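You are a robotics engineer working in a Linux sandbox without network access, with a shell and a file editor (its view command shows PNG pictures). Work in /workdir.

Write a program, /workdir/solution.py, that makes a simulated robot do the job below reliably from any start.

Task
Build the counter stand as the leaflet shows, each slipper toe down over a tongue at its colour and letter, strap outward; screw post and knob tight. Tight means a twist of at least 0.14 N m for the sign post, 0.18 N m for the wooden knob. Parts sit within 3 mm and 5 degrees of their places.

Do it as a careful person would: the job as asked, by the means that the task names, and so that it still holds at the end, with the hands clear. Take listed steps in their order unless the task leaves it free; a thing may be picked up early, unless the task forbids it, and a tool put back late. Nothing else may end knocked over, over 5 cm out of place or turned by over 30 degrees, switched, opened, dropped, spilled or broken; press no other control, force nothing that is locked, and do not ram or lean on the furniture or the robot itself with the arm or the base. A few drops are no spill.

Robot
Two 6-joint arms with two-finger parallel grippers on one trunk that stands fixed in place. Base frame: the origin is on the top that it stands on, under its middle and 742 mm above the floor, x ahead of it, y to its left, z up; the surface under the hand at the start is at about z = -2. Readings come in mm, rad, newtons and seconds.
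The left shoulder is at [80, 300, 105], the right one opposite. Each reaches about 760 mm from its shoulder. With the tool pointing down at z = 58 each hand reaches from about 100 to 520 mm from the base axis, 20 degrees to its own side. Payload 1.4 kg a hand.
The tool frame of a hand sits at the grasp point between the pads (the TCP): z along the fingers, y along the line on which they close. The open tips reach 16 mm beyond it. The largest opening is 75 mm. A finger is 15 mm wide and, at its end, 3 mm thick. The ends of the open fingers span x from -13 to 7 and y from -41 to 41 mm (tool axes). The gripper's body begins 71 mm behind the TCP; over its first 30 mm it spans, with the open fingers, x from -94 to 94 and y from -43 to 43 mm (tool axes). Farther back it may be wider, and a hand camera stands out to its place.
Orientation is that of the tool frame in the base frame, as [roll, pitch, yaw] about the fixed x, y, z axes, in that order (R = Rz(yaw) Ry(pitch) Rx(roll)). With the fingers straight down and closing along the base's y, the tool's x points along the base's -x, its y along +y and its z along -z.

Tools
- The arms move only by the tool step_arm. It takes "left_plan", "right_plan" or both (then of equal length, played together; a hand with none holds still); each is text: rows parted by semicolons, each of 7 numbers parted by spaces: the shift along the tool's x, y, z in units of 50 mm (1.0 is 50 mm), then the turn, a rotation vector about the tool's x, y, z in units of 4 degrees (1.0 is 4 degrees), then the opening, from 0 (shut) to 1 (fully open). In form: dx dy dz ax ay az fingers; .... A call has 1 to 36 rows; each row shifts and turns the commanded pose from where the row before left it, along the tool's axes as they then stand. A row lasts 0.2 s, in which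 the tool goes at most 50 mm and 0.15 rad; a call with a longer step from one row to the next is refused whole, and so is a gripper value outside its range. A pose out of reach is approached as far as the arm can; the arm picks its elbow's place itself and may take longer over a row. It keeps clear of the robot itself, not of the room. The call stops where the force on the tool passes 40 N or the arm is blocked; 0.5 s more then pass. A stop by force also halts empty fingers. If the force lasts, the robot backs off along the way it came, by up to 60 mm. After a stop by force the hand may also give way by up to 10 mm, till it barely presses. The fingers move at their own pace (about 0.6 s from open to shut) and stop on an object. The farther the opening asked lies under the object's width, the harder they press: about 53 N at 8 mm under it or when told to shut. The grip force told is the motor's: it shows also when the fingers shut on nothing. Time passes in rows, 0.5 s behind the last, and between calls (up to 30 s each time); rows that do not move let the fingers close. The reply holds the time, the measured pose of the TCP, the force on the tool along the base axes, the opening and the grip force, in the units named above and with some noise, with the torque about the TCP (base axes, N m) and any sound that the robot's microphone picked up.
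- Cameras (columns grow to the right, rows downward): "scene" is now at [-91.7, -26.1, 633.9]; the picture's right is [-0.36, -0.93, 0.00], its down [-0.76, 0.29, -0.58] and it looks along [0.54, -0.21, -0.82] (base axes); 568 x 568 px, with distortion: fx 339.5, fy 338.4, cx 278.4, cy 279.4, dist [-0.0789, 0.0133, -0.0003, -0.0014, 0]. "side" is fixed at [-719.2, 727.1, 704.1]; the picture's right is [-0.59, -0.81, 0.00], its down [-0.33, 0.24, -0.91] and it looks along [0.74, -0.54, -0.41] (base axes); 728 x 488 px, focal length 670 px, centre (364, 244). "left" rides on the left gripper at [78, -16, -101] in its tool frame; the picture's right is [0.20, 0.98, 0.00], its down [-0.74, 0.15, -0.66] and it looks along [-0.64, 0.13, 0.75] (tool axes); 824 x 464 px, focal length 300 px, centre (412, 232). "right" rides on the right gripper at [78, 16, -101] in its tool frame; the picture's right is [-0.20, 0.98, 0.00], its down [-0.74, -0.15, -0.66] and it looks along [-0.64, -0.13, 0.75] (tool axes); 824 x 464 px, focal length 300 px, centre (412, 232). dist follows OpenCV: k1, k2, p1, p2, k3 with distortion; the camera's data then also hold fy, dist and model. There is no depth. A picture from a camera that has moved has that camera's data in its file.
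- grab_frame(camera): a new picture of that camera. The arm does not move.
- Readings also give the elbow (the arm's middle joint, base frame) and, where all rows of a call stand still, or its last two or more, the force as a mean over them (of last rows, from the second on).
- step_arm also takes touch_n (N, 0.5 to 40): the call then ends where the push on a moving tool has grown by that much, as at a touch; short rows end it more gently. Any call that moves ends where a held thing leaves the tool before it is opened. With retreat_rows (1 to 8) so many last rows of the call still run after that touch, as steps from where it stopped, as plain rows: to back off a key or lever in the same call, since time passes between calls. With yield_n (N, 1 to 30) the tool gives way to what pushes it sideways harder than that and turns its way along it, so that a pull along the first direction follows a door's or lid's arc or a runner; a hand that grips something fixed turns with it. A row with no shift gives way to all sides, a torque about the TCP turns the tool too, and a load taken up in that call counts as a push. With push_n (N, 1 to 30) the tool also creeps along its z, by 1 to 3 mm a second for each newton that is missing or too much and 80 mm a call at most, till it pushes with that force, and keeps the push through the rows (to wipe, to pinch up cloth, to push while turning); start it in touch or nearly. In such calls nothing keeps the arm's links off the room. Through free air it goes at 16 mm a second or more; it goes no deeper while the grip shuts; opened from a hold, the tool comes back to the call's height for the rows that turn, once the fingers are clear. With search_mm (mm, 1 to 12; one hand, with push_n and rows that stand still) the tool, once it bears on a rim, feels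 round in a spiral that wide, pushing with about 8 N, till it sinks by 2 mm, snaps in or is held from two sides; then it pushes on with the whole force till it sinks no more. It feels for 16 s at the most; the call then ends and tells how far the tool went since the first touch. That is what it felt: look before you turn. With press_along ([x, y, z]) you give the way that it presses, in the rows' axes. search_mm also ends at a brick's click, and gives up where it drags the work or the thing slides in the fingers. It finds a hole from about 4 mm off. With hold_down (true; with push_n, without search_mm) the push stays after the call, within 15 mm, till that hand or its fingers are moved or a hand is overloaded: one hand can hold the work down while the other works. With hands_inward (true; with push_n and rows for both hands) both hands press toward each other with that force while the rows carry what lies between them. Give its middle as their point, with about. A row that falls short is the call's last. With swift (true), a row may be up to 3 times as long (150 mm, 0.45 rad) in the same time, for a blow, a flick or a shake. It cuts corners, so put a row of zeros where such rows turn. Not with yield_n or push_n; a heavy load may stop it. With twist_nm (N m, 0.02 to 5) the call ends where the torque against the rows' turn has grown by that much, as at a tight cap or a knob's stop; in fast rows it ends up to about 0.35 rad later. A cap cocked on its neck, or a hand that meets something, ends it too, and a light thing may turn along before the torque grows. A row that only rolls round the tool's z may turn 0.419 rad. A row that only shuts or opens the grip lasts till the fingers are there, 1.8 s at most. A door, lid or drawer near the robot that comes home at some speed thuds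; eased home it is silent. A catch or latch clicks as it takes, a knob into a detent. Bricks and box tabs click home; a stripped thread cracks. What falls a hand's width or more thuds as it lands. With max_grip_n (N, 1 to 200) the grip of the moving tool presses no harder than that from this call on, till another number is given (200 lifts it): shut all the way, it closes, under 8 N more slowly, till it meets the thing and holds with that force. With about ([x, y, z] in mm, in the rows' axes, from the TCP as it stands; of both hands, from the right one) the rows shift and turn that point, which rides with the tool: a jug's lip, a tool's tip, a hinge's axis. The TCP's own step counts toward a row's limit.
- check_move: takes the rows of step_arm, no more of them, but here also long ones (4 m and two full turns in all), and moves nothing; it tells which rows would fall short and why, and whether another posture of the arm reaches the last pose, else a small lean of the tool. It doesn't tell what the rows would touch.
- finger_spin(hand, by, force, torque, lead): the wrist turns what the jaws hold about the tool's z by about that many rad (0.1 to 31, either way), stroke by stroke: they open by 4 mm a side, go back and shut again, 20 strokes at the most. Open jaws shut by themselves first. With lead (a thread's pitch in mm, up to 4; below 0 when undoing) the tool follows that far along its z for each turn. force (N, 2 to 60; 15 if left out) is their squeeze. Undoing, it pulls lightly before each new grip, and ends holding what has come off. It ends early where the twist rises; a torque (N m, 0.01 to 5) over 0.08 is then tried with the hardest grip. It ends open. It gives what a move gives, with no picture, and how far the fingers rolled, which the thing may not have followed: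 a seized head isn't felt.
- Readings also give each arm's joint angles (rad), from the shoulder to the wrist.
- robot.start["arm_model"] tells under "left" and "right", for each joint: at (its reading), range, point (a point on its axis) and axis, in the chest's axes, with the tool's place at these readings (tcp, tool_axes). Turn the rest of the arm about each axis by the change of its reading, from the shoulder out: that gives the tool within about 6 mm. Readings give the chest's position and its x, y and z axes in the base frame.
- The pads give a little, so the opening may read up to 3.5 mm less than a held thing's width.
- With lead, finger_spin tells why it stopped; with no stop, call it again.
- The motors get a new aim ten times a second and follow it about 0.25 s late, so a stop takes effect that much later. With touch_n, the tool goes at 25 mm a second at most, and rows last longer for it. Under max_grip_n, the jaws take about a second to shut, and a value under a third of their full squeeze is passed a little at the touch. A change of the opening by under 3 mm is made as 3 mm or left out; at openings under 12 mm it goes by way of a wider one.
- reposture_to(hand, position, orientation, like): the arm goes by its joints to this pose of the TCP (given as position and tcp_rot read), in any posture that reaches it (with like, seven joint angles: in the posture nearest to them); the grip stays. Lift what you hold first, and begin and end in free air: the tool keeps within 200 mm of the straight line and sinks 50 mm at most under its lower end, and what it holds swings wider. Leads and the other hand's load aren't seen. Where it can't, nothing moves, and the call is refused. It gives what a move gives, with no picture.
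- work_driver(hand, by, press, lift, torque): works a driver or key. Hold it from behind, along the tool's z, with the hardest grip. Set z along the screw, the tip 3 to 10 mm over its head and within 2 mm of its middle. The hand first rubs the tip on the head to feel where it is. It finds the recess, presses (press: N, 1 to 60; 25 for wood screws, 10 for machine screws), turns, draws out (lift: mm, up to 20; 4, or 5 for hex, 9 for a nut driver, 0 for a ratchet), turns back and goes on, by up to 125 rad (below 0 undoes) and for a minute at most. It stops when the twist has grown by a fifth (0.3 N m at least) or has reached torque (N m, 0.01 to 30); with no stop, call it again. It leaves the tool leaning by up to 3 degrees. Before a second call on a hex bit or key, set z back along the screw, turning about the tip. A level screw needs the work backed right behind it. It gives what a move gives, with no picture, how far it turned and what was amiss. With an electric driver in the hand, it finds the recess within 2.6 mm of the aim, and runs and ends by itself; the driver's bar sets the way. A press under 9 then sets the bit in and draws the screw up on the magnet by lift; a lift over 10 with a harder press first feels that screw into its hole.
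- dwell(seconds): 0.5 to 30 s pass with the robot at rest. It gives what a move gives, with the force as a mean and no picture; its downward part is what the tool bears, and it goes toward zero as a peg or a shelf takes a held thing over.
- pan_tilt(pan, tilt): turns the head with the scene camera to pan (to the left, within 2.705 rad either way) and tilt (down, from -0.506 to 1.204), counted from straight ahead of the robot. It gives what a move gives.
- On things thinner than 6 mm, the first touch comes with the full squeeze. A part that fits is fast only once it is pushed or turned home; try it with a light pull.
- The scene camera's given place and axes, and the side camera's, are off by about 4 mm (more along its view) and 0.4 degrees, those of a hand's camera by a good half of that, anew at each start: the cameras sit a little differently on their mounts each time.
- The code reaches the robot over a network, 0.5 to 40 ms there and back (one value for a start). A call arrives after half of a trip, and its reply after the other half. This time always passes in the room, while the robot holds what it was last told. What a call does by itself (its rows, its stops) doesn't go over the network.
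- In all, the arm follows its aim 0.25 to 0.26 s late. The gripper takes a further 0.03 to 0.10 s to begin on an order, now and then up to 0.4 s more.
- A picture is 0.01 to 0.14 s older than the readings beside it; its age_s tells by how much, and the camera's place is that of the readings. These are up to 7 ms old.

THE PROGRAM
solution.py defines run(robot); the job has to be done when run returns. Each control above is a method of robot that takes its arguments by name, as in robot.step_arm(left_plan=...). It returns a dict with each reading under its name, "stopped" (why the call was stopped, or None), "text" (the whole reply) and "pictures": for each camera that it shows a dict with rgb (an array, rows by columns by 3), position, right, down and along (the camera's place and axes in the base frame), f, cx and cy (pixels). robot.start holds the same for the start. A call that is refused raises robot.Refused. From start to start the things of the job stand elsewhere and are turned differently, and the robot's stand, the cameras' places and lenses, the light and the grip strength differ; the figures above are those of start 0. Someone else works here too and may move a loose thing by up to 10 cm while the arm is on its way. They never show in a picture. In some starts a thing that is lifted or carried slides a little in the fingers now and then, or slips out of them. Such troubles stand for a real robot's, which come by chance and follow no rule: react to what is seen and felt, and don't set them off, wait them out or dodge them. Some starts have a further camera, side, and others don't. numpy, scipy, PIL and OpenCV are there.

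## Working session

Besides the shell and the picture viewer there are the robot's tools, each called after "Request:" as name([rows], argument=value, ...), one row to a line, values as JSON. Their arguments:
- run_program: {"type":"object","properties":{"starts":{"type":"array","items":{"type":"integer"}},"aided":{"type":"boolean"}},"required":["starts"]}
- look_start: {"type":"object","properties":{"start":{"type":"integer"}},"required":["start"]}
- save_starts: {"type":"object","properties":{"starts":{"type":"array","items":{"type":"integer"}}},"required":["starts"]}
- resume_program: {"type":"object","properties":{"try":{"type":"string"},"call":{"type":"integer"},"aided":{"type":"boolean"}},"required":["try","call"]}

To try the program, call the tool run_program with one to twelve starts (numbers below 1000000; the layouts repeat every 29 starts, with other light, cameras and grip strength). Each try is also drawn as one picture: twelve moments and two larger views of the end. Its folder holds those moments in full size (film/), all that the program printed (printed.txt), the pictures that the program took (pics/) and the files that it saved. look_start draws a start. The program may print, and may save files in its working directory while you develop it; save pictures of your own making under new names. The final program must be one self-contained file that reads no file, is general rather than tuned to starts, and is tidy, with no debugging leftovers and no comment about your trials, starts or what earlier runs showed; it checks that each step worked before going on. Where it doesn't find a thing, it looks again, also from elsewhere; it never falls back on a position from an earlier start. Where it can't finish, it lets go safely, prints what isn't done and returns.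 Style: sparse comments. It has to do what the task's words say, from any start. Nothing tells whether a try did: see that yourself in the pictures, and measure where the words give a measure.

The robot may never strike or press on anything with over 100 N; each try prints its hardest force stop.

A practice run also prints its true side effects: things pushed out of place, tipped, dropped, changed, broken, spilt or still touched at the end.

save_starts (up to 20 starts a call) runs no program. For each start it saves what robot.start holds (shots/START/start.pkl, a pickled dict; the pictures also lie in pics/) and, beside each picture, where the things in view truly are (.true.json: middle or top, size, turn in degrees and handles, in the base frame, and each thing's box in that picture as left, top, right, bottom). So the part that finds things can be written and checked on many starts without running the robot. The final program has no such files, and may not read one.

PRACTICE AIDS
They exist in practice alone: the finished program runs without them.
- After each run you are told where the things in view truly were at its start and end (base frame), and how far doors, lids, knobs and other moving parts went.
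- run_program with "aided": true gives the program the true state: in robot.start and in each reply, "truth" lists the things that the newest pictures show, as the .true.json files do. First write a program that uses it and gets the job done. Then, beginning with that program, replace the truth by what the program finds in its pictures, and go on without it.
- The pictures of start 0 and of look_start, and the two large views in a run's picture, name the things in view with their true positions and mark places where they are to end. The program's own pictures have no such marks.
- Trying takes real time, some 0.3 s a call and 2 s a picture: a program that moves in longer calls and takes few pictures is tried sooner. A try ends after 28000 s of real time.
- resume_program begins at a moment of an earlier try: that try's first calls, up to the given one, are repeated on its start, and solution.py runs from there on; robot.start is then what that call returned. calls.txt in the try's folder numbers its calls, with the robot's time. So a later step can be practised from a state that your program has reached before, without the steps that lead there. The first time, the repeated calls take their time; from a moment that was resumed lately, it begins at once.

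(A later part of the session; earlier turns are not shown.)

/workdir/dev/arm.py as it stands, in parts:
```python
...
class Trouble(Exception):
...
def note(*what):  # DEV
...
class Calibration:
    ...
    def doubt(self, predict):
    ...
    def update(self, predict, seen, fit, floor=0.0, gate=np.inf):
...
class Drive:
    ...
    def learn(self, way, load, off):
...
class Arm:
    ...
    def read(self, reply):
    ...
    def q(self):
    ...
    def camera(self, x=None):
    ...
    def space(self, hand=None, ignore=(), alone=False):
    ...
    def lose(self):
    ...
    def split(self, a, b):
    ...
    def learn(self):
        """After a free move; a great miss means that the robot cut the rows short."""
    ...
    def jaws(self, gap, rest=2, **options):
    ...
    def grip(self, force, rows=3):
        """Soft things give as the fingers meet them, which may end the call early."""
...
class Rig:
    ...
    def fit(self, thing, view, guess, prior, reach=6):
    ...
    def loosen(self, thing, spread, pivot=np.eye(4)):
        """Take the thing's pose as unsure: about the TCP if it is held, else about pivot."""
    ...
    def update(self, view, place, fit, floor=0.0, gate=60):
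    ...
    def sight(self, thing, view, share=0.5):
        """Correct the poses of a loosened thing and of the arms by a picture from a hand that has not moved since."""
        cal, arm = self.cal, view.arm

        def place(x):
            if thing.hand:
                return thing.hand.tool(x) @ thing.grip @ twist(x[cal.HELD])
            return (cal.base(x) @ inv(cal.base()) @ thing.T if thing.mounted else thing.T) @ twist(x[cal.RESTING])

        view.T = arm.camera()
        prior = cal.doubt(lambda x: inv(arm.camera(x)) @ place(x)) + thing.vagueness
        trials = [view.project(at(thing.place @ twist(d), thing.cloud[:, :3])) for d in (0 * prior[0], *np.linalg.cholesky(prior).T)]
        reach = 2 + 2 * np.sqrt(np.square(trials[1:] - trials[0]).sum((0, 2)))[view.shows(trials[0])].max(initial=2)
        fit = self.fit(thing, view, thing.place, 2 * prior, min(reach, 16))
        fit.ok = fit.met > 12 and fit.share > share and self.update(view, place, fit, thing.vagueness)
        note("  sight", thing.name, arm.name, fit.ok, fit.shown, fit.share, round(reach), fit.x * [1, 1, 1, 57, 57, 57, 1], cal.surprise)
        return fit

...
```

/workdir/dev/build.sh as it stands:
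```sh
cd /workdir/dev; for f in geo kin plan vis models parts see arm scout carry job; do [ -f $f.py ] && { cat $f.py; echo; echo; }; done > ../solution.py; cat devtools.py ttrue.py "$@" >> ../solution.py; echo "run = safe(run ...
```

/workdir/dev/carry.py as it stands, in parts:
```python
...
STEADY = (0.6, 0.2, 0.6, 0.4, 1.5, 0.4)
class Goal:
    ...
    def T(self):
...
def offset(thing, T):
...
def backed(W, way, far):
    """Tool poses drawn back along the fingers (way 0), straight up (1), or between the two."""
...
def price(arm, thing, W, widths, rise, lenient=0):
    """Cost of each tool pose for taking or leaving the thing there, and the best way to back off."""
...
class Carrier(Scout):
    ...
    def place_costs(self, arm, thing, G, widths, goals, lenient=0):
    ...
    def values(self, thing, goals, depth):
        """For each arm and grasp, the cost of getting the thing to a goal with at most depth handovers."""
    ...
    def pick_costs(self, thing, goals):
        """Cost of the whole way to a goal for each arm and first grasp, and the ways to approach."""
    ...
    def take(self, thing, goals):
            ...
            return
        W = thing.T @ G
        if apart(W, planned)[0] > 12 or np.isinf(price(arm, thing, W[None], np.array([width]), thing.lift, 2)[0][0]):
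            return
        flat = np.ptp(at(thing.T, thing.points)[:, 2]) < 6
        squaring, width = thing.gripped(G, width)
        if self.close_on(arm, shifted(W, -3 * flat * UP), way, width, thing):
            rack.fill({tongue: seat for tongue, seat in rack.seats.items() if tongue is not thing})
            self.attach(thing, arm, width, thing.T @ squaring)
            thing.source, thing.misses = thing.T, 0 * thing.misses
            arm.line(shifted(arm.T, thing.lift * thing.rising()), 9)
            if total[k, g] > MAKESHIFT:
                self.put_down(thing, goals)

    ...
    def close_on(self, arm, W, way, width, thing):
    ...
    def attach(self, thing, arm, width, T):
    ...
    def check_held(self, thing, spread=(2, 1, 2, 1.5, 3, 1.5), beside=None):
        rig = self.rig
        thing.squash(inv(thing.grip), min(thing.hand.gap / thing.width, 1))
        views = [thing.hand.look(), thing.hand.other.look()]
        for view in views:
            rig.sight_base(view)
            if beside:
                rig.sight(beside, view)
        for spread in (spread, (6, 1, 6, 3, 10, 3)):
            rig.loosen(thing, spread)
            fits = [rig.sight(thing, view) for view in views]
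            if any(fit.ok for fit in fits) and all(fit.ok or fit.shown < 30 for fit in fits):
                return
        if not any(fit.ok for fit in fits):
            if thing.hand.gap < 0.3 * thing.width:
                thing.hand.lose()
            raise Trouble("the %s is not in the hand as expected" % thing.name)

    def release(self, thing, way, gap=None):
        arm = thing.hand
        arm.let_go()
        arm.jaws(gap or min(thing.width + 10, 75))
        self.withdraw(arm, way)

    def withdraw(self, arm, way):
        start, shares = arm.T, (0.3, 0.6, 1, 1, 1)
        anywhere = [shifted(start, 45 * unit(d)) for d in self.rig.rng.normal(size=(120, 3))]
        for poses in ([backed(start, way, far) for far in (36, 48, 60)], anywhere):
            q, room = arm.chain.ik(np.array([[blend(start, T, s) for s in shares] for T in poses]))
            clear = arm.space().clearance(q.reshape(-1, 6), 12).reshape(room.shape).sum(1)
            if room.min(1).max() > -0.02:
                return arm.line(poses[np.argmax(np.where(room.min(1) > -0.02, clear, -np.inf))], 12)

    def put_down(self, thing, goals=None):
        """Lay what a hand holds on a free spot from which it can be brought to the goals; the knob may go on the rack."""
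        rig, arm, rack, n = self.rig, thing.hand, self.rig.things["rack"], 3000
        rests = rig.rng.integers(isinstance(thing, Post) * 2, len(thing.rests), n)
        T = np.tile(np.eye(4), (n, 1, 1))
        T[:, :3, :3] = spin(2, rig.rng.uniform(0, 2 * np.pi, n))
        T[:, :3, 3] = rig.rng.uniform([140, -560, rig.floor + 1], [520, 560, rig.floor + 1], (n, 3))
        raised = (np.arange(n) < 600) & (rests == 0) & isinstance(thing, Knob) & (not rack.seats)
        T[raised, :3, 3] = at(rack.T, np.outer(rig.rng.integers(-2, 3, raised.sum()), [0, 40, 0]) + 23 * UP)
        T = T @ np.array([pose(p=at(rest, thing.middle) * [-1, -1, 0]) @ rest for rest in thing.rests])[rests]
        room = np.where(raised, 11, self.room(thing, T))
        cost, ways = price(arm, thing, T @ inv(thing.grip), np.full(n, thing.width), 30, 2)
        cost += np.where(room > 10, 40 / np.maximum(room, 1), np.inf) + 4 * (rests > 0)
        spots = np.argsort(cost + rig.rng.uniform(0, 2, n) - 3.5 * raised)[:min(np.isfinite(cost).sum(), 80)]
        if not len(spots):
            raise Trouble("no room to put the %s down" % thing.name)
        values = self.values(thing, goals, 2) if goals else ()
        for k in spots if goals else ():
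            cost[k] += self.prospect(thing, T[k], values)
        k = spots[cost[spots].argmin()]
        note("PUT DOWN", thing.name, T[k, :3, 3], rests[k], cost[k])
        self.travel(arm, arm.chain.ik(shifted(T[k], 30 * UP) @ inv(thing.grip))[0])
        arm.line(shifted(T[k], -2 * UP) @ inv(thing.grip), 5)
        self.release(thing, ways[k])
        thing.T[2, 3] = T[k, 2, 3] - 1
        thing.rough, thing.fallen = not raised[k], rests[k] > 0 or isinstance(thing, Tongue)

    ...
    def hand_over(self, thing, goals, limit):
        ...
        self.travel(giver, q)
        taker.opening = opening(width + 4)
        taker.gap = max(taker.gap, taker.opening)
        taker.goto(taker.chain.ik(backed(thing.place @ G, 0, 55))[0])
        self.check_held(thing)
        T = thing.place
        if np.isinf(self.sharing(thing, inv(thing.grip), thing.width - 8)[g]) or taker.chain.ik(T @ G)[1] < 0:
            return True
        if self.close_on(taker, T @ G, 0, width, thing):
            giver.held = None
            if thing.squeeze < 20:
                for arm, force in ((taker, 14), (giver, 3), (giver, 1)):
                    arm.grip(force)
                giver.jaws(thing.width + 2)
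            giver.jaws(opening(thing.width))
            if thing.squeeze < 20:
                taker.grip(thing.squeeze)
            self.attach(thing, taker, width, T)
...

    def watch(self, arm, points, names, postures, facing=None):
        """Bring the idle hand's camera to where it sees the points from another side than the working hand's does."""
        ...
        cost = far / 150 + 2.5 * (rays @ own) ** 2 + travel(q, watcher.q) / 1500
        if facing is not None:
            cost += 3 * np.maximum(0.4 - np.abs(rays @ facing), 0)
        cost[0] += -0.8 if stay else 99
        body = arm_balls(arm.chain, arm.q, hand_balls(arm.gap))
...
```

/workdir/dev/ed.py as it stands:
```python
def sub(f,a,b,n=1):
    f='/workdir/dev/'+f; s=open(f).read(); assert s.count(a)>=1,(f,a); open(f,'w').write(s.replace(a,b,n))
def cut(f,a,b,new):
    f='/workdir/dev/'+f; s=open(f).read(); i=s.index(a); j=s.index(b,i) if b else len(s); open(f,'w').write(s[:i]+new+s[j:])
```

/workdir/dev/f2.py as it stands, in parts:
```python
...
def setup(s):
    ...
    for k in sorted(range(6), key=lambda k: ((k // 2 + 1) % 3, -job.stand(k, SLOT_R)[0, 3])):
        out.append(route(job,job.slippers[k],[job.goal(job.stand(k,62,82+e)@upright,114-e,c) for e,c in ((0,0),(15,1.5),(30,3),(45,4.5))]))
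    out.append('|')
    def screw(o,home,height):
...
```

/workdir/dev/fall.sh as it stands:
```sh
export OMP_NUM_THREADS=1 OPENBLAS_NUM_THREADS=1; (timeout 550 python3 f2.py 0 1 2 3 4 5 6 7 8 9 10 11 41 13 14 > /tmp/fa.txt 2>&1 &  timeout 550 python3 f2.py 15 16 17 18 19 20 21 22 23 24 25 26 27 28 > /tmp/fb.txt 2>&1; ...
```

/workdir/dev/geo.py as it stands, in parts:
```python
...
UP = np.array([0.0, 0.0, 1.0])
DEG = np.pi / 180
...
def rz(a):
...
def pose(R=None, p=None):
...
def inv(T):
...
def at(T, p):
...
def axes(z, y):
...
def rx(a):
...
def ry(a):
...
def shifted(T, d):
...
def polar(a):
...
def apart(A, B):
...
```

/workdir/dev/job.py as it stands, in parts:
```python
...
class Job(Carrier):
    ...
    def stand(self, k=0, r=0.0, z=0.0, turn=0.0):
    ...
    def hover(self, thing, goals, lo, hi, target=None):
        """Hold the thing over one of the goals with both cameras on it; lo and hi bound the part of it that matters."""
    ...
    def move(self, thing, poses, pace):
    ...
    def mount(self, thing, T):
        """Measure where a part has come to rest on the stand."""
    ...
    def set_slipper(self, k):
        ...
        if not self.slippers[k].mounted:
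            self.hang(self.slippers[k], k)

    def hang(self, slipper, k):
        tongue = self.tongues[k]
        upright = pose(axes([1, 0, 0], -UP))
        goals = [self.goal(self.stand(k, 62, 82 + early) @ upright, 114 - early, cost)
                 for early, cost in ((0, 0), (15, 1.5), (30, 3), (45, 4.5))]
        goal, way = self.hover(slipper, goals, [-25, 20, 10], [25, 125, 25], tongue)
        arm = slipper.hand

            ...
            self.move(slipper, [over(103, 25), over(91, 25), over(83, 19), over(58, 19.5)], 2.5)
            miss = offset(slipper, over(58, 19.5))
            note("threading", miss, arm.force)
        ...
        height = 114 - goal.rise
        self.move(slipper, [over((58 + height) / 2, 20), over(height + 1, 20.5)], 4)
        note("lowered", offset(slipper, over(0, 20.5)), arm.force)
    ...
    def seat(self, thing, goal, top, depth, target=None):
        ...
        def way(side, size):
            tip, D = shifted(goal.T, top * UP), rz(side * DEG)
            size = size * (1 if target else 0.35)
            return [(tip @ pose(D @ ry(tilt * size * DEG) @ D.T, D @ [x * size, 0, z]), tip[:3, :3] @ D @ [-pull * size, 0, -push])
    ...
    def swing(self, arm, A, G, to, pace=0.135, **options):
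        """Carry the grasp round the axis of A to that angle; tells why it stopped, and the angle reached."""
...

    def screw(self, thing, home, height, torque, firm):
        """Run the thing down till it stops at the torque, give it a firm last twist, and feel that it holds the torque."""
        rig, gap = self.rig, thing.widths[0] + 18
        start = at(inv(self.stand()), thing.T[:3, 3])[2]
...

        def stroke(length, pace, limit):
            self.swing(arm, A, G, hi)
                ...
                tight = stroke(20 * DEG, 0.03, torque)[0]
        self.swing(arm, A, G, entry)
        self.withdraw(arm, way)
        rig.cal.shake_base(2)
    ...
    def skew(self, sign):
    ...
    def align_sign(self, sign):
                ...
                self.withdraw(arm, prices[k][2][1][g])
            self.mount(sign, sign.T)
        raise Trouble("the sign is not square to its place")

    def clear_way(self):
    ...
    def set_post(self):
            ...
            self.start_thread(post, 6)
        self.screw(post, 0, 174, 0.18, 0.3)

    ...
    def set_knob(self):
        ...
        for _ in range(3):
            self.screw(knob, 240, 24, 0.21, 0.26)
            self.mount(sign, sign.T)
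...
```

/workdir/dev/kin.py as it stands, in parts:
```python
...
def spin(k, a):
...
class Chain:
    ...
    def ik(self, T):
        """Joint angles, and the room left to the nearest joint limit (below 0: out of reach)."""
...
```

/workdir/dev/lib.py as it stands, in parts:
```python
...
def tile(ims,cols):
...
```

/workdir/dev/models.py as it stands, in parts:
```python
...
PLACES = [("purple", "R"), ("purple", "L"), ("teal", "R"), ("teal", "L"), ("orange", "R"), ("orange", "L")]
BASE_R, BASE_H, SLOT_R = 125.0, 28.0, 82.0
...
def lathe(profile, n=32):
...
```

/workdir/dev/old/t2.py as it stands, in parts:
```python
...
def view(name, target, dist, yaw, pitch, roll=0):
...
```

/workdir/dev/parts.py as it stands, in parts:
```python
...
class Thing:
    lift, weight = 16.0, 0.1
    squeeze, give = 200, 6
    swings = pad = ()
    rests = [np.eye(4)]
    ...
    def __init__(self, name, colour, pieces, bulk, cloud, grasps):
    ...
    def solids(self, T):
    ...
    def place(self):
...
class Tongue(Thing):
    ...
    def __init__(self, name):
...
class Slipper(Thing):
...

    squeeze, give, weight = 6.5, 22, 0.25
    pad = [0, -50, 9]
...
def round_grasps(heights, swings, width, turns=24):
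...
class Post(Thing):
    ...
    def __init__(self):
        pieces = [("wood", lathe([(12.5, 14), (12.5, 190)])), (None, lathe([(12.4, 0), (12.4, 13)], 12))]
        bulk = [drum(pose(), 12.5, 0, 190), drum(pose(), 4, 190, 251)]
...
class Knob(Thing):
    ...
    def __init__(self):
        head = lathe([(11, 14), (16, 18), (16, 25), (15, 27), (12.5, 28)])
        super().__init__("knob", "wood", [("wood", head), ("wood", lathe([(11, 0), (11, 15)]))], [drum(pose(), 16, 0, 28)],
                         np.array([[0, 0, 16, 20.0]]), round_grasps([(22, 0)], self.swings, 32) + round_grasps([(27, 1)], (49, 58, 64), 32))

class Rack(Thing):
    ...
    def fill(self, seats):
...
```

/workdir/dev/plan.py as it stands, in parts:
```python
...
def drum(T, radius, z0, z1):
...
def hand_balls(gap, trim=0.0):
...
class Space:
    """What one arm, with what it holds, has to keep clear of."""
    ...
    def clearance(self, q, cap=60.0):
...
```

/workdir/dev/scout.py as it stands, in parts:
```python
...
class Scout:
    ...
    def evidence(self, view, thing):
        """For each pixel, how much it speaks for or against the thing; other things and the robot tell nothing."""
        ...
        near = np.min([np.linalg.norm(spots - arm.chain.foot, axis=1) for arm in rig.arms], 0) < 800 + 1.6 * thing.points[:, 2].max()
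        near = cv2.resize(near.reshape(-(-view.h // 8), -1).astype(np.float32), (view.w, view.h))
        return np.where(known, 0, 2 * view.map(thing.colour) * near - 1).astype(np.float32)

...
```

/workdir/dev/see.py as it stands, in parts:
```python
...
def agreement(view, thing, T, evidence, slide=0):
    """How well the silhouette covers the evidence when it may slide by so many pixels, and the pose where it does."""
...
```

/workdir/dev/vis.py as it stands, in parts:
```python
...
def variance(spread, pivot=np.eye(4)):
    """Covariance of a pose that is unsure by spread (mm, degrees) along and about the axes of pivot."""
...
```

```bash
cd /workdir/dev; cat > e.py <<'E'
from ed import *
sub('parts.py','''        pieces = [("wood", lathe([(12.5, 14), (12.5, 190)])), (None, lathe([(12.4, 0), (12.4, 13)], 12))]''','''        pieces = [("wood", lathe([(12.5, 14), (12.5, 190)]))]''')
sub('parts.py','''    squeeze, give = 200, 6
''','''    soft, squeeze, give = False, 200, 6
''')
sub('parts.py','''    squeeze, give, weight = 6.5, 22, 0.25''','''    soft, squeeze, give, weight = True, 6.5, 22, 0.25''')
sub('arm.py','''        prior = cal.doubt(lambda x: inv(arm.camera(x)) @ place(x)) + thing.vagueness
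''','''        prior = cal.doubt(lambda x: inv(arm.camera(x)) @ place(x)) + thing.vagueness
        floor = thing.vagueness + (variance([1, 0, 1, 0, 3, 0], inv(thing.grip)) if thing.soft and arm is thing.hand else 0)
''')
sub('arm.py','self.update(view, place, fit, thing.vagueness)','self.update(view, place, fit, floor)')
sub('scout.py','''        near = cv2.resize(near.reshape(-(-view.h // 8), -1).astype(np.float32), (view.w, view.h))
''','''        near = 1 if thing.hand else cv2.resize(near.reshape(-(-view.h // 8), -1).astype(np.float32), (view.w, view.h))
''')
cut('carry.py','''        for spread in (spread, (6, 1, 6, 3, 10, 3)):''','''    def release(''','''        rig.loosen(thing, spread)
        fits = [rig.sight(thing, view) for view in views]
        if any(fit.ok for fit in fits) and all(fit.ok or fit.shown < 30 for fit in fits):
            return
        if thing.hand.gap < 0.3 * thing.width and not any(fit.ok for fit in fits):
            thing.hand.lose()
        self.seek_in_hand(thing, views)
        rig.loosen(thing, (5, 1, 5, 2, 6, 2))
        if not any([rig.sight(thing, view).ok for view in views[::-1]]):
            raise Trouble("the %s is not in the hand as expected" % thing.name)

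    def seek_in_hand(self, thing, views):
        """Find how far the thing has swung and slid between the pads."""
        clues, tool = [(view, self.evidence(view, thing)) for view in views], thing.hand.T

        def slid(x):
            return pose(ry(x[2] * DEG), [x[0], 0, x[1]]) @ thing.grip

        def value(x):
            return sum(agreement(view, thing, tool @ slid(x), evidence)[0] for view, evidence in clues) - np.abs(x).sum() / 1500

        x = max(product((-10, 0, 10), (-10, 0, 10), range(-90, 91, 5)), key=value)
        for step in (4, 2):
            x = max((np.add(x, d) for d in product((-step, 0, step), repeat=3)), key=value)
        note("SLID", thing.name, x, value(x), value((0, 0, 0)))
        thing.grip = slid(x)

''')
sub('carry.py','''            self.attach(thing, arm, width, thing.T @ squaring)
''','''            if thing.soft:
                arm.grip(12)
            self.attach(thing, arm, width, thing.T @ squaring)
''')
sub('carry.py','''        if self.close_on(taker, T @ G, 0, width, thing):
            giver.held = None
            if thing.squeeze < 20:''','''        if thing.soft:
            giver.grip(thing.squeeze)
        if self.close_on(taker, T @ G, 0, width, thing):
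            giver.held = None
            if thing.soft:''')
sub('carry.py','''            if thing.squeeze < 20:
                taker.grip(thing.squeeze)''','''            if thing.soft:
                taker.grip(8)''')
sub('carry.py','def watch(self, arm, points, names, postures, facing=None):','def watch(self, arm, points, names, postures):')
sub('carry.py','''        if facing is not None:
            cost += 3 * np.maximum(0.4 - np.abs(rays @ facing), 0)
''','''        cost += 3 * np.maximum(0.4 - np.abs(rays @ arm.T[:3, 1]), 0)
''')
sub('job.py','''            self.hang(self.slippers[k], k)
''','''            self.hang(self.slippers[k], k)
        self.rig.fixed["sagged slipper %d" % k] = self.slippers[k].solids(self.hanging(k, 0, 10, 6) @ pose(p=[0, -82, -20.5]))

    def hanging(self, k, height, sideways=0.0, outward=0.0):
        """The axes of a slipper over tongue k, at its toe; left to itself it leans outward and toward its little toe."""
        lean = rx(sideways * DEG * (1 if PLACES[k][1] == "R" else -1)) @ ry(outward * DEG)
        return self.stand(k, SLOT_R, height) @ pose(lean @ axes([1, 0, 0], -UP))
''')
cut('job.py','''        upright = pose(axes([1, 0, 0], -UP))
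        goals = [self.goal(self.stand(k, 62''','''            miss = offset(slipper, over(58, 19.5))''','''        goals = [self.goal(self.hanging(k, early) @ pose(p=[0, -82, -20]), 114 - early, early / 10) for early in (0, 15, 30, 45)]
        goal, way = self.hover(slipper, goals, [-25, 20, 10], [25, 125, 25], tongue)
        arm = slipper.hand
        if slipper.width > 30:
            arm.jaws(0.83 * slipper.width)

        def over(height, gap, *lean):
            tip = at(tongue.T, [0, 0, 122]) - self.stand(k, SLOT_R, 100)[:3, 3]
            toe = shifted(self.hanging(k, height, *lean), tip * np.clip(height / 70, 0, 1))
            return toe @ pose(p=-at(slipper.strain, [0, 82, gap]))

        slipper.home = over(0, 20.5)
        for attempt in range(5):
            self.move(slipper, [over(110, 25)], 4)
            arm.learn()
            self.check_held(slipper, STEADY, tongue)
            self.move(slipper, [over(103, 25 + attempt), over(91, 25 + attempt), over(83, 18.5 - attempt), over(58, 19.5)], 2.5)
''')
sub('job.py','''[over((58 + height) / 2, 20), over(height + 1, 20.5)], 4)''','''[over((58 + height) / 2, 20), over(height + 1, 20.5, 2.5)], 4)''')
sub('job.py','''            tip, D = shifted(goal.T, top * UP), rz(side * DEG)
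''','''            tip, D = shifted(goal.T, top * UP + polar(2.4 * attempt) * np.clip(0.5 * (attempt - 1), 0, 2.2)), rz(side * DEG)
''')
cut('job.py','''    def screw(self''','''        rig, gap = self.rig''','''    def screw(self, thing, home, height, torque, squeeze):
        """Run the thing down till the pads slide round it, and squeeze harder till they carry the torque as they slide."""
''')
cut('job.py','''        def stroke(length''','''        self.swing(arm, A, G, entry)
        self.withdraw''','''        turns, idle, twists, tight = 0.0, [0.06], [0.0], False
        while not tight and turns < 10 and len(twists) < 60:
            A, seated = self.stand(z=max(home, start - 1.25 * turns)), twists[-1] > 0.1
            self.swing(arm, A, G, min(hi, lo + 40 * DEG) if seated else hi)
            arm.learn()
            arm.grip(squeeze, 5)
            if abs(arm.gap - thing.widths[0]) > 6:
                raise Trouble("the fingers miss the %s" % thing.name)
            self.swing(arm, A, G, lo, 0.07 if seated else 0.135, rest=3, twist_nm=0.7)
            twists.append(arm.torque[2] - np.median(idle))
            note("stroke", turns, squeeze, arm.squeeze, twists[-1], (arm.turned - lo) / DEG, arm.gap, arm.torque, arm.force)
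            tight = np.mean(twists[-2:]) > torque and min(twists[-2:]) > 0.8 * torque
            if twists[-1] <= 0.1:
                idle.append(arm.torque[2])
            if (seated or turns > 7.5) and twists[-1] < torque:
                squeeze = min(1.15 * squeeze, 200)
            arm.jaws(gap)
            turns += (hi - lo) / (2 * np.pi)
''')
sub('job.py','self.screw(post, 0, 174, 0.18, 0.3)','self.screw(post, 0, 174, 0.27, 44)')
sub('job.py','self.screw(knob, 240, 24, 0.21, 0.26)','self.screw(knob, 240, 24, 0.23, 32)')
sub('job.py','''        rig = self.rig
        for _ in range(8):
            off = self.skew(sign)
            note("sign off", off / DEG)
            if abs(off) < 1.5 * DEG:
                return
''','''        """Turn the sign to a degree short of its place, since tightening the knob takes it along a little."""
        rig, slack = self.rig, 0.0
        for _ in range(8):
            off = self.skew(sign) - DEG
            note("sign off", off / DEG, slack / DEG)
            if abs(off) < 1.5 * DEG:
                return
            off += np.sign(off) * slack
''')
sub('job.py','''            self.mount(sign, sign.T)
        raise Trouble("the sign is not square''','''            self.mount(sign, sign.T)
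            slack = np.clip(abs(off * share) - apart(A, sign.T)[1], 0, 4 * DEG)
        raise Trouble("the sign is not square''')
sub('carry.py','isinstance(thing, Post) * 2, len','int(isinstance(thing, Post)), len')
E
python3 e.py; head -12 geo.py; python3 f4.py
```

```text
from contextlib import suppress

import cv2
import numpy as np
from scipy import ndimage, optimize
from scipy.spatial import ConvexHull
from scipy.spatial.transform import Rotation as Rot

UP = np.array([0.0, 0.0, 1.0])
DEG = np.pi / 180


5 [128. 112.] [np.float64(2.9702628674196325), np.float64(inf)] [np.int64(9), np.int64(9)]
PUT DOWN knob [235.49  30.6   -8.  ] 0 50.62539521149321
7 [ 136. -214.] [np.float64(inf), np.float64(2.9400539165453217)] [np.int64(8), np.int64(2)]
PUT DOWN knob [265.72  31.15  14.  ] 0 10.313126406354332
10 [ 277. -340.] [np.float64(inf), np.float64(2.9863220128644725)] [np.int64(0), np.int64(17)]
PUT DOWN knob [304.28 -77.64  21.  ] 0 11.360761311043852
15 [252. 199.] [np.float64(2.9964668514203674), np.float64(inf)] [np.int64(7), np.int64(9)]
PUT DOWN knob [260.56  72.43  -1.  ] 0 50.662358121152394
19 [184. 221.] [np.float64(2.9036205677435394), np.float64(6.384611194802523)] [np.int64(3), np.int64(5)]
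PUT DOWN knob [ 367.3  -198.85   -1.  ] 0 4.9910179316637375
```

```bash
cd /workdir/dev; cat > e.py <<'E'
from ed import *
sub('geo.py','from contextlib import suppress\n','from contextlib import suppress\nfrom itertools import product\n')
sub('carry.py','self.rig.things["rack"], 3000\n','self.rig.things["rack"], 8000 if thing.swings else 3000\n')
sub('carry.py','''        room = np.where(raised, 11,''','''        T[:, :3, :3] = T[:, :3, :3] @ spin(2, rig.rng.uniform(0, 2 * np.pi, n) * bool(thing.swings))
        room = np.where(raised, 11,''')
sub('carry.py','''        spots = np.argsort(cost + rig.rng.uniform(0, 2, n) - 3.5 * raised)[:min(np.isfinite(cost).sum(), 80)]
''','''        order, kinds = np.argsort(cost + rig.rng.uniform(0, 2, n))[:np.isfinite(cost).sum()], rests - raised
        spots = np.array([k for kind in np.unique(kinds) for k in order[kinds[order] == kind][:30]], int)
''')
sub('f2.py','''(45,4.5))]))
''','''(45,4.5))])); job.slippers[k].mounted=True; job.set_slipper(k)
''')
E
python3 e.py; time python3 f4.py; sh fall.sh
```

```text
5 [128. 112.] [np.float64(2.9702628674196325), np.float64(inf)] [np.int64(9), np.int64(9)]
PUT DOWN knob [258.93  26.13  -8.  ] 0 50.659444016229365
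7 [ 136. -214.] [np.float64(inf), np.float64(2.9400539165453217)] [np.int64(8), np.int64(2)]
PUT DOWN knob [305.5   35.33  14.  ] 0 10.307183463242037
10 [ 277. -340.] [np.float64(inf), np.float64(2.9863220128644725)] [np.int64(0), np.int64(17)]
PUT DOWN knob [304.28 -77.64  21.  ] 0 11.369103052652783
15 [252. 199.] [np.float64(2.9964668514203674), np.float64(inf)] [np.int64(7), np.int64(9)]
PUT DOWN knob [233.38  76.36  -1.  ] 0 50.6354108220516
19 [184. 221.] [np.float64(2.9036205677435394), np.float64(6.384611194802523)] [np.int64(3), np.int64(5)]
PUT DOWN knob [ 325.91 -159.33   -1.  ] 0 4.975317462202274
0 [ 394. -194.] lr[64]l[18]0 r3 NO(inf,1.0) lr[18]1 rl[18]1 l2 | r1/126 r5t r4/113 10s
1 [402. 194.] lr[18]0 r1 lr5^30 NO(inf,0.7) lr[18]0 l2 | l2/126 l1 l[32]2/114 9s
2 [ 406. -135.] l[64]r1 rl[18]1 rl[64]r[18]1 lr[18]1 rl[18]0 l2 | r5/126 rl0 r[32]3/119 13s
3 [ 366. -195.] lr1 rl[64]r[18]1 lr[18]1 NO(inf,0.6) lr[18]0 r3^15 | r2/125 r2t r5/113 9s
4 [ 360. -126.] rl[64]r[18]0 lr1 rl[64]r5^30 lr[18]1 rl[18]0 l2 | r2/126 r3t r5/114 11s
5 [519. 129.] lr[18]0 rl[18]0 lr6^45 rl[18]0 l3^15 lr[18]4^30 | l2/108 rl0 SHIFT20/119 11s
6 [376. 105.] lr[18]0 lr[18]1 rl[64]r[18]0 lr[64]l[18]2^15 rl[18]1 lr[64]l[18]1 | r5/120 rl2t l[32]2/114 15s
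7 [ 538. -187.] lr[18]1 r1 rl[64]r[18]1 lr[18]2^15 rl[18]1 l2 | r2/108 rl2 SHIFT20/119 8s
8 [355. 122.] l[64]r1 r[64]l1 rl[64]r[18]0 lr[18]2^15 rl[18]1 lrl[18]1 | l4/126 l3t l4/114 12s
9 [400. 150.] l[64]r[18]0 r1 lr[18]4^30 rl[18]0 l3^15 lr[18]2^15 | r5/119 l1 l[32]2/119 8s
10 [ 551. -207.] lr[18]0 r2 l[64]r4^30 r[64]l[18]0 rl[64]r[18]0 l[64]r2 | r2/96 rl[50]1 SHIFT20/114 8s
11 [ 362. -169.] l[64]r1 rl[18]1 NO(inf,0.8) lr[18]2 rl[64]rl[18]0 l2 | r2/126 r2t r[32]4/114 11s
41 [422. 163.] lr[18]0 l[64]r1 rl[64]r[18]2 lr[18]4^30 rl[18]1 lr[64]l[18]1 | l1/120 l2t l3/120 13s
13 [370. 180.] l[64]r[18]0 lr[18]1 rl[64]r[18]0 lr[64]l[18]1 rl[18]1 lr[64]l[18]1 | l2/126 !50NO(inf,0.6) l5/114 15s
14 [ 369. -143.] lr[18]0 r1 r[64]l4^30 NO(inf,0.7) r[64]l3^15 l2 | r1/126 !23rl1 r3/114 11s
15 [522. 144.] rl[18]0 l1 NO(inf,0.7) l3^15 SHIFT20NOPLACE lr[18]4^30 | l2/108 l1 SHIFT20/119 12s
16 [ 390. -157.] r[64]2 l[64]r1 rl[64]r[18]1 lr[18]1 rl[18]0 l2 | r1/126 r3t r4/119 9s
17 [360. 161.] lr[18]1 r[64]l1 rl[64]r[18]2 lr[64]l[18]2 rl[18]1 lrl[18]1 | l5/126 l3t l5/114 13s
18 [375. 205.] lr[18]0 l[64]2 r[64]l4^30 lr[64]l[18]1 rl[18]1 lr[64]l[18]1 | l2/126 l3t l[32]4/113 11s
19 [408. 137.] l[64]r1 rl1 NO(inf,0.7) lr[64]l[18]2^15 lr[64]l[18]1 lrl[18]1 | l4/120 l2t SHIFT20/120 13s
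20 [ 279. -208.] lr[18]1 rl[18]0 rl[18]1 NO(inf,0.7) r[64]l3^15 rl[18]2^15 | r2/102 !50SHIFT25 r7/102 10s
21 [418. 173.] lr[18]0 r1 lr[18]4^30 rl[18]0 l3^15 lr[18]2^15 | r[25]l2/125 rl1 l5/119 10s
22 [303. 133.] lr[18]1 r[64]l1 r[64]l4^15 lr[18]2^15 rl[18]0 lr[18]4^30 | l5/120 !24SHIFT29 l5/120 10s
23 [368. 265.] rl0 lr[64]l2 lr[64]l[18]1 rl[64]r[18]0 l[64]r[18]1 rl[18]3^15 | l2/120 l3t l5/107 10s
24 [393. 236.] l[64]r[18]0 lr[18]1 r[64]l4^30 lr[18]4^30 rl[18]1 lr[64]l[18]1 | l5/126 l3t l5/113 10s
25 [374. 160.] l[64]r1 lr[18]2^15 rl[64]r[18]1 lr[18]3^15 rl[18]1 lr[64]l[18]4^30 | l2/126 l3t l[32]4/114 11s
26 [ 344. -181.] r[64]l0 l[64]r1 NO(inf,0.7) lr[64]lr[18]1 rl[64]r4^15 l2 | r2/120 r3t r5/108 11s
27 [287. 230.] lr[18]1 r1 lr[18]4^30 rl[18]1 lr[18]1 lr[18]2^15 | l2/107 l1 l6/90 8s
28 [366. 133.] lr1 rl2 lr[64]l[18]1 rl[64]r[18]0 lr[18]1 r3^15 | l1/126 lr0 l3/114 13s
real	0m31.317s
user	0m30.727s
sys	0m0.845s
```

```bash
cd /workdir/dev; cat > f5.py <<'E'
from f2 import *
rig,job,nt,val=setup(5); th=rig.things; th['post'].T=job.stand(); th['sign'].T=job.stand(z=190); o=th['knob']
for k in range(6): job.slippers[k].T=job.stand(k,62,82)@pose(axes([1,0,0],-UP))
for t in list(th['rack'].seats): t.T=None
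th["rack"].fill({}); print(th['rack'].T[:3,3])
goals=job.goals(o); v=job.values(o,goals,0)
some=o.kinds[0]
sw=lambda g:np.round(np.arccos(-o.grasps[g,2,2])/DEG*np.sign(o.grasps[g,2,0]))
print([(int(sw(g)),int(o.grasps[g,2,3]),round(v[0][g],1)) for g in some if np.isfinite(v[0][g])])
rng=rig.rng; n=1500
for r,rest in enumerate(o.rests):
    T=np.tile(np.eye(4),(n,1,1)); T[:,:3,:3]=spin(2,rng.uniform(0,6.28,n)); T[:,:3,3]=rng.uniform([140,-200,rig.floor+1],[400,100,rig.floor+1],(n,3)); T=T@rest; T[:,:3,:3]=T[:,:3,:3]@spin(2,rng.uniform(0,6.28,n))
    print(r,[(int(sw(g)),int(c)) for g in some for c in [np.isfinite(price(rig.arms[0],o,T@o.grasps[g],np.full(n,32),30,2)[0]).sum()] if c])
total,ways=job.pick_costs(o,goals); k,g=np.unravel_index(total.argmin(),total.shape); print(k,sw(g),total.min())
E
python3 f5.py | sed 's/np.float64//g'
```

```text
[288. 393.  -9.]
[(-90, 22, (1.3)), (-75, 22, (1.0)), (-64, 27, (3.0)), (-60, 22, (2.0)), (-58, 27, (3.2)), (-52, 22, (5.2))]
0 [(-49, 595), (-45, 611), (-38, 672), (-30, 710), (-15, 721), (0, 681), (0, 650), (15, 535), (30, 331), (38, 265), (45, 219), (49, 203)]
1 []
2 [(-75, 1), (-64, 16), (-60, 2), (-58, 9), (-49, 6), (30, 6), (38, 2), (49, 8), (58, 6), (64, 8), (75, 2), (90, 1)]
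3 [(-75, 1), (45, 1)]
1 -30.0 20.37102532544777
```

```bash
cd /workdir/dev; cat > e.py <<'E'
from ed import *
sub('parts.py','''        super().__init__("knob", "wood", [("wood", head), ("wood", lathe([(11, 0), (11, 15)]))], [drum(pose(), 16, 0, 28)],
                         np.array([[0, 0, 16, 20.0]]), round_grasps([(22, 0)], self.swings, 32) + round_grasps([(27, 1)], (49, 58, 64), 32))''',
'''        grasps = [(G @ pose(p=-5 * UP), width, cost) for G, width, cost in round_grasps([(22, 0)], self.swings, 32)]
        super().__init__("knob", "wood", [("wood", head), ("wood", lathe([(11, 0), (11, 15)]))], [drum(pose(), 16, 0, 28)],
                         np.array([[0, 0, 16, 20.0]]), grasps + round_grasps([(27, 1)], (49, 58, 64), 32))''')
E
python3 e.py; python3 f5.py | sed 's/np.float64//g'; python3 f4.py | grep PUT
```

```text
[288. 393.  -9.]
[(-90, 22, (1.2)), (-75, 23, (1.0)), (-64, 27, (3.0)), (-60, 24, (2.0)), (-58, 27, (3.2)), (-52, 25, (5.2))]
0 [(-49, 595), (-45, 598), (-38, 671), (-30, 704), (-15, 713), (0, 671), (0, 642), (15, 517), (30, 320), (38, 254), (45, 216), (49, 203), (52, 184)]
1 []
2 [(-90, 37), (-75, 44), (-64, 16), (-60, 37), (-58, 9), (-52, 21), (-49, 6), (-45, 17), (-38, 10), (-30, 5), (30, 34), (38, 39), (45, 41), (49, 8), (52, 44), (58, 6), (60, 44), (64, 8), (75, 59), (90, 47)]
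3 [(-90, 35), (-75, 26), (-60, 10), (-52, 6), (-45, 4), (45, 23), (52, 22), (60, 25), (75, 33), (90, 33)]
1 -30.0 20.372664341321197
PUT DOWN knob [179.39  -0.87   2.7 ] 2 6.793655027417458
PUT DOWN knob [ 302.9  -133.38    2.7 ] 2 6.671261454715281
PUT DOWN knob [342.73 -66.62  21.  ] 0 11.192556640293702
PUT DOWN knob [216.3  197.87   9.7 ] 2 6.725655809770647
PUT DOWN knob [ 285.65 -173.23   -1.  ] 0 4.973453726963985
```

```bash
cd /workdir/dev; cat > f5.py <<'E'
from f2 import *
rig,job,nt,val=setup(15); th=rig.things; up=pose(axes([1,0,0],-UP))
for k,t in enumerate(list(th['rack'].seats)): t.T=job.stand(k,82,-22,90)
th["rack"].fill({})
for k in (0,1,4,5): job.slippers[k].T=job.stand(k,62,82)@up; job.slippers[k].mounted=True; job.set_slipper(k)
print([job.stand(k,82)[:2,3] for k in range(6)], th['post'].T[:3,3], th['leaflet'].T[:3,3])
for k in (2,3):
  o=job.slippers[k]
  for e in (0,30,45,58,70):
    goal=job.goal(job.stand(k,62,82+e)@up,114-e)
    out=[]
    for a in rig.arms:
        W=goal.T@o.grasps; r=np.minimum(a.chain.ik(W)[1],a.chain.ik(backed(W,1,goal.rise))[1])
        c=job.place_costs(a,o,o.grasps,o.widths,[goal])[0][0]+o.costs; out+=[(r>.01).sum(),(c<20).sum(),c.min().round(1)]
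        if e==45 and a.name=='left':
            i=np.flatnonzero((r>.01)&(o.costs<20)&(o.grasps[:,1,3]<-50)); q=a.chain.ik(W[i])[0]
            for n in rig.solids():
                g=a.space(hand_balls(30,7),[o.name,n],True).clearance(q,25)
                if g.max()>8: print('   without',n,(g>8).sum())
    print(k,e,*out)
E
python3 f5.py | sed 's/np.float64//g' | awk '!/without/ || n++<8'
```

```text
Traceback (most recent call last):
  File "/workdir/dev/f5.py", line 6, in <module>
    print([job.stand(k,82)[:2,3] for k in range(6)], th['post'].T[:3,3], th['leaflet'].T[:3,3])
                                                                         ~~~~~~~~~~~~~~~^^^^^^
TypeError: 'NoneType' object is not subscriptable
```

```bash
cd /workdir/dev; sed -i "s/, th\['leaflet'\].T\[:3,3\])/, val)/" f5.py; python3 f5.py | sed 's/np.float64//g' | awk '!/without/ || n++<8'
```

```text
[array([440.01, 145.43]), array([479.77,  73.71]), array([561.75,  72.28]), array([603.99, 142.57]), array([564.23, 214.29]), array([482.25, 215.72])] [444.  -57.   12.5] 0.07359533
2 0 42 0 inf 16 0 inf
2 30 44 2 1.4 20 2 1.0
   without mast 2
   without plates 2
   without block 2
   without sagged slipper 0 2
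   without sagged slipper 1 3
   without sagged slipper 4 2
   without sagged slipper 5 2
   without base 2
2 45 44 2 1.1 21 2 0.8
2 58 45 4 1.1 21 3 0.8
2 70 45 4 1.0 21 3 0.8
3 0 38 0 inf 21 0 inf
3 30 40 0 inf 22 0 inf
3 45 41 0 inf 22 0 inf
3 58 42 1 1.1 24 0 inf
3 70 42 1 1.0 25 0 inf
```

```bash
cd /workdir/dev; python3 - <<'E' | sed 's/np.float64//g'
exec(open('f5.py').read().split('print(')[0])
o=job.slippers[3]; a=rig.arms[0]
for e in (30,):
    goal=job.goal(job.stand(3,62,82+e)@up,114-e); W=goal.T@o.grasps; q,r=a.chain.ik(W); r2=a.chain.ik(backed(W,1,goal.rise))[1]
    for g in np.flatnonzero((r>.01)&(o.costs<20)&(o.grasps[:,1,3]<-50)):
        sp=a.space(hand_balls(o.widths[g]+10,7),[o.name],True); bl=[]
        for n,s in rig.solids().items():
            sp.solids=s; c=Space(a.chain,hand_balls(o.widths[g]+10,7),s,None,rig.floor).clearance(q[g],25)[0]
            if c<8 and n!=o.name: bl.append((n,round(c)))
        print(o.widths[g],W[g,:3,2],W[g,2,0].round(1),r[g].round(2),r2[g].round(2),bl)
print(sorted(set((round(G[1,2],1),round(G[2,2],1)) for G,w in zip(o.grasps,o.widths) if w==54)))
E
sed -n 1,40p plan.py
```

```text
54.0 [ 0.77 -0.01 -0.64] -0.8 0.49 -0.29 [('sagged slipper 0', -2), ('purple slipper 1', -11)]
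54.0 [ 0.87 -0.02 -0.5 ] -0.9 0.84 0.35 [('sagged slipper 0', -7), ('purple slipper 1', -22), ('purple slipper 2', 6), ('orange slipper 2', 6)]
54.0 [ 0.94 -0.02 -0.34] -0.9 1.1 0.75 [('sagged slipper 0', -4), ('purple slipper 1', -17), ('purple slipper 2', 3), ('orange slipper 2', 4)]
54.0 [ 0.98 -0.02 -0.17] -1.0 1.12 1.02 [('sagged slipper 0', 3), ('purple slipper 1', -8), ('purple slipper 2', 5), ('orange slipper 2', 6)]
54.0 [ 1.   -0.02 -0.  ] -1.0 0.77 1.09 [('purple slipper 1', 5)]
54.0 [ 0.98 -0.02  0.17] -1.0 0.41 0.73 [('sagged slipper 0', -9), ('purple slipper 1', -10), ('orange slipper 1', 8)]
54.0 [ 0.94 -0.02  0.34] -0.9 0.07 0.38 [('sagged slipper 0', -32), ('purple slipper 1', -36), ('orange slipper 1', 6)]
[((-0.5), (-0.9)), ((-0.5), (0.9)), ((-0.3), (-0.9)), ((-0.3), (0.9)), ((-0.2), (-1.0)), ((-0.2), (1.0)), ((0.0), (-1.0)), ((0.0), (1.0)), ((0.2), (-1.0)), ((0.2), (1.0)), ((0.3), (-0.9)), ((0.3), (0.9)), ((0.5), (-0.9)), ((0.5), (0.9)), ((0.6), (-0.8)), ((0.6), (0.8)), ((0.8), (-0.6)), ((0.8), (0.6)), ((0.9), (-0.5)), ((0.9), (-0.3)), ((0.9), (0.3)), ((0.9), (0.5)), ((1.0), (-0.2)), ((1.0), (-0.0)), ((1.0), (0.2))]
# Collision model and path search. The arm is a set of balls; things are boxes and upright drums.

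def balls(a, b, r, n, r2=None):
    return np.column_stack([np.linspace(a, b, n), np.linspace(r, r if r2 is None else r2, n)])


def box(T, half):
    return T, np.array(half, float), False


def drum(T, radius, z0, z1):
    return T @ pose(p=[0, 0, (z0 + z1) / 2]), np.array([radius, radius, (z1 - z0) / 2]), True


def solid_distance(solid, P):
    T, half, round_ = solid
    d = np.abs((P - T[:3, 3]) @ T[:3, :3])
    if round_:
        d = np.stack([np.hypot(d[..., 0], d[..., 1]) - half[0], d[..., 2] - half[2]], -1)
    else:
        d = d - half
    out = np.maximum(d, 0)
    return np.sqrt((out * out).sum(-1)) + np.minimum(d.max(-1), 0)


def ball_gaps(P, r, Q, s):
    return np.sqrt(np.maximum((P * P).sum(-1)[..., None] - 2 * P @ Q.T + (Q * Q).sum(-1), 0)) - r[:, None] - s


def ray_entry(solid, eye, D, grow):
    """Share of each ray eye + t D at which it enters the solid, or infinity."""
    T, half, round_ = solid
    o, d, half = (eye - T[:3, 3]) @ T[:3, :3], D @ T[:3, :3] + 1e-9, half + grow
    ends = np.sort([(-half - o) / d, (half - o) / d], 0)
    first, last = ends[0].max(1), ends[1].min(1)
    if round_:
        a, b = (d[:, :2] ** 2).sum(1), d[:, :2] @ o[:2]
        root = np.sqrt(np.maximum(b * b - a * (o[:2] @ o[:2] - half[0] ** 2), 0))
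        first, last = np.maximum(first, (-b - root) / a), np.minimum(last, (root - b) / a)
    return np.where((first < last) & (last > 0), first, np.inf)
```

```bash
cd /workdir/dev; sed -i 's/for early in (0, 15, 30, 45)\]/for early in (0, 15, 30, 45, 57)]/' job.py; sed -i 's/(45,4.5))/(45,4.5),(57,5.7))/' f2.py; python3 f2.py 15; sh build.sh t15.py
```

```text
15 [522. 144.] 6 0.07 lr[4]l0 l0 r1 r1 l0 l1 | rl[18]0 l1 NO(inf,0.7) l3^15 lr[18]l7^57 lr[18]4^30 | l2/108 l1 SHIFT20/119 15s
```

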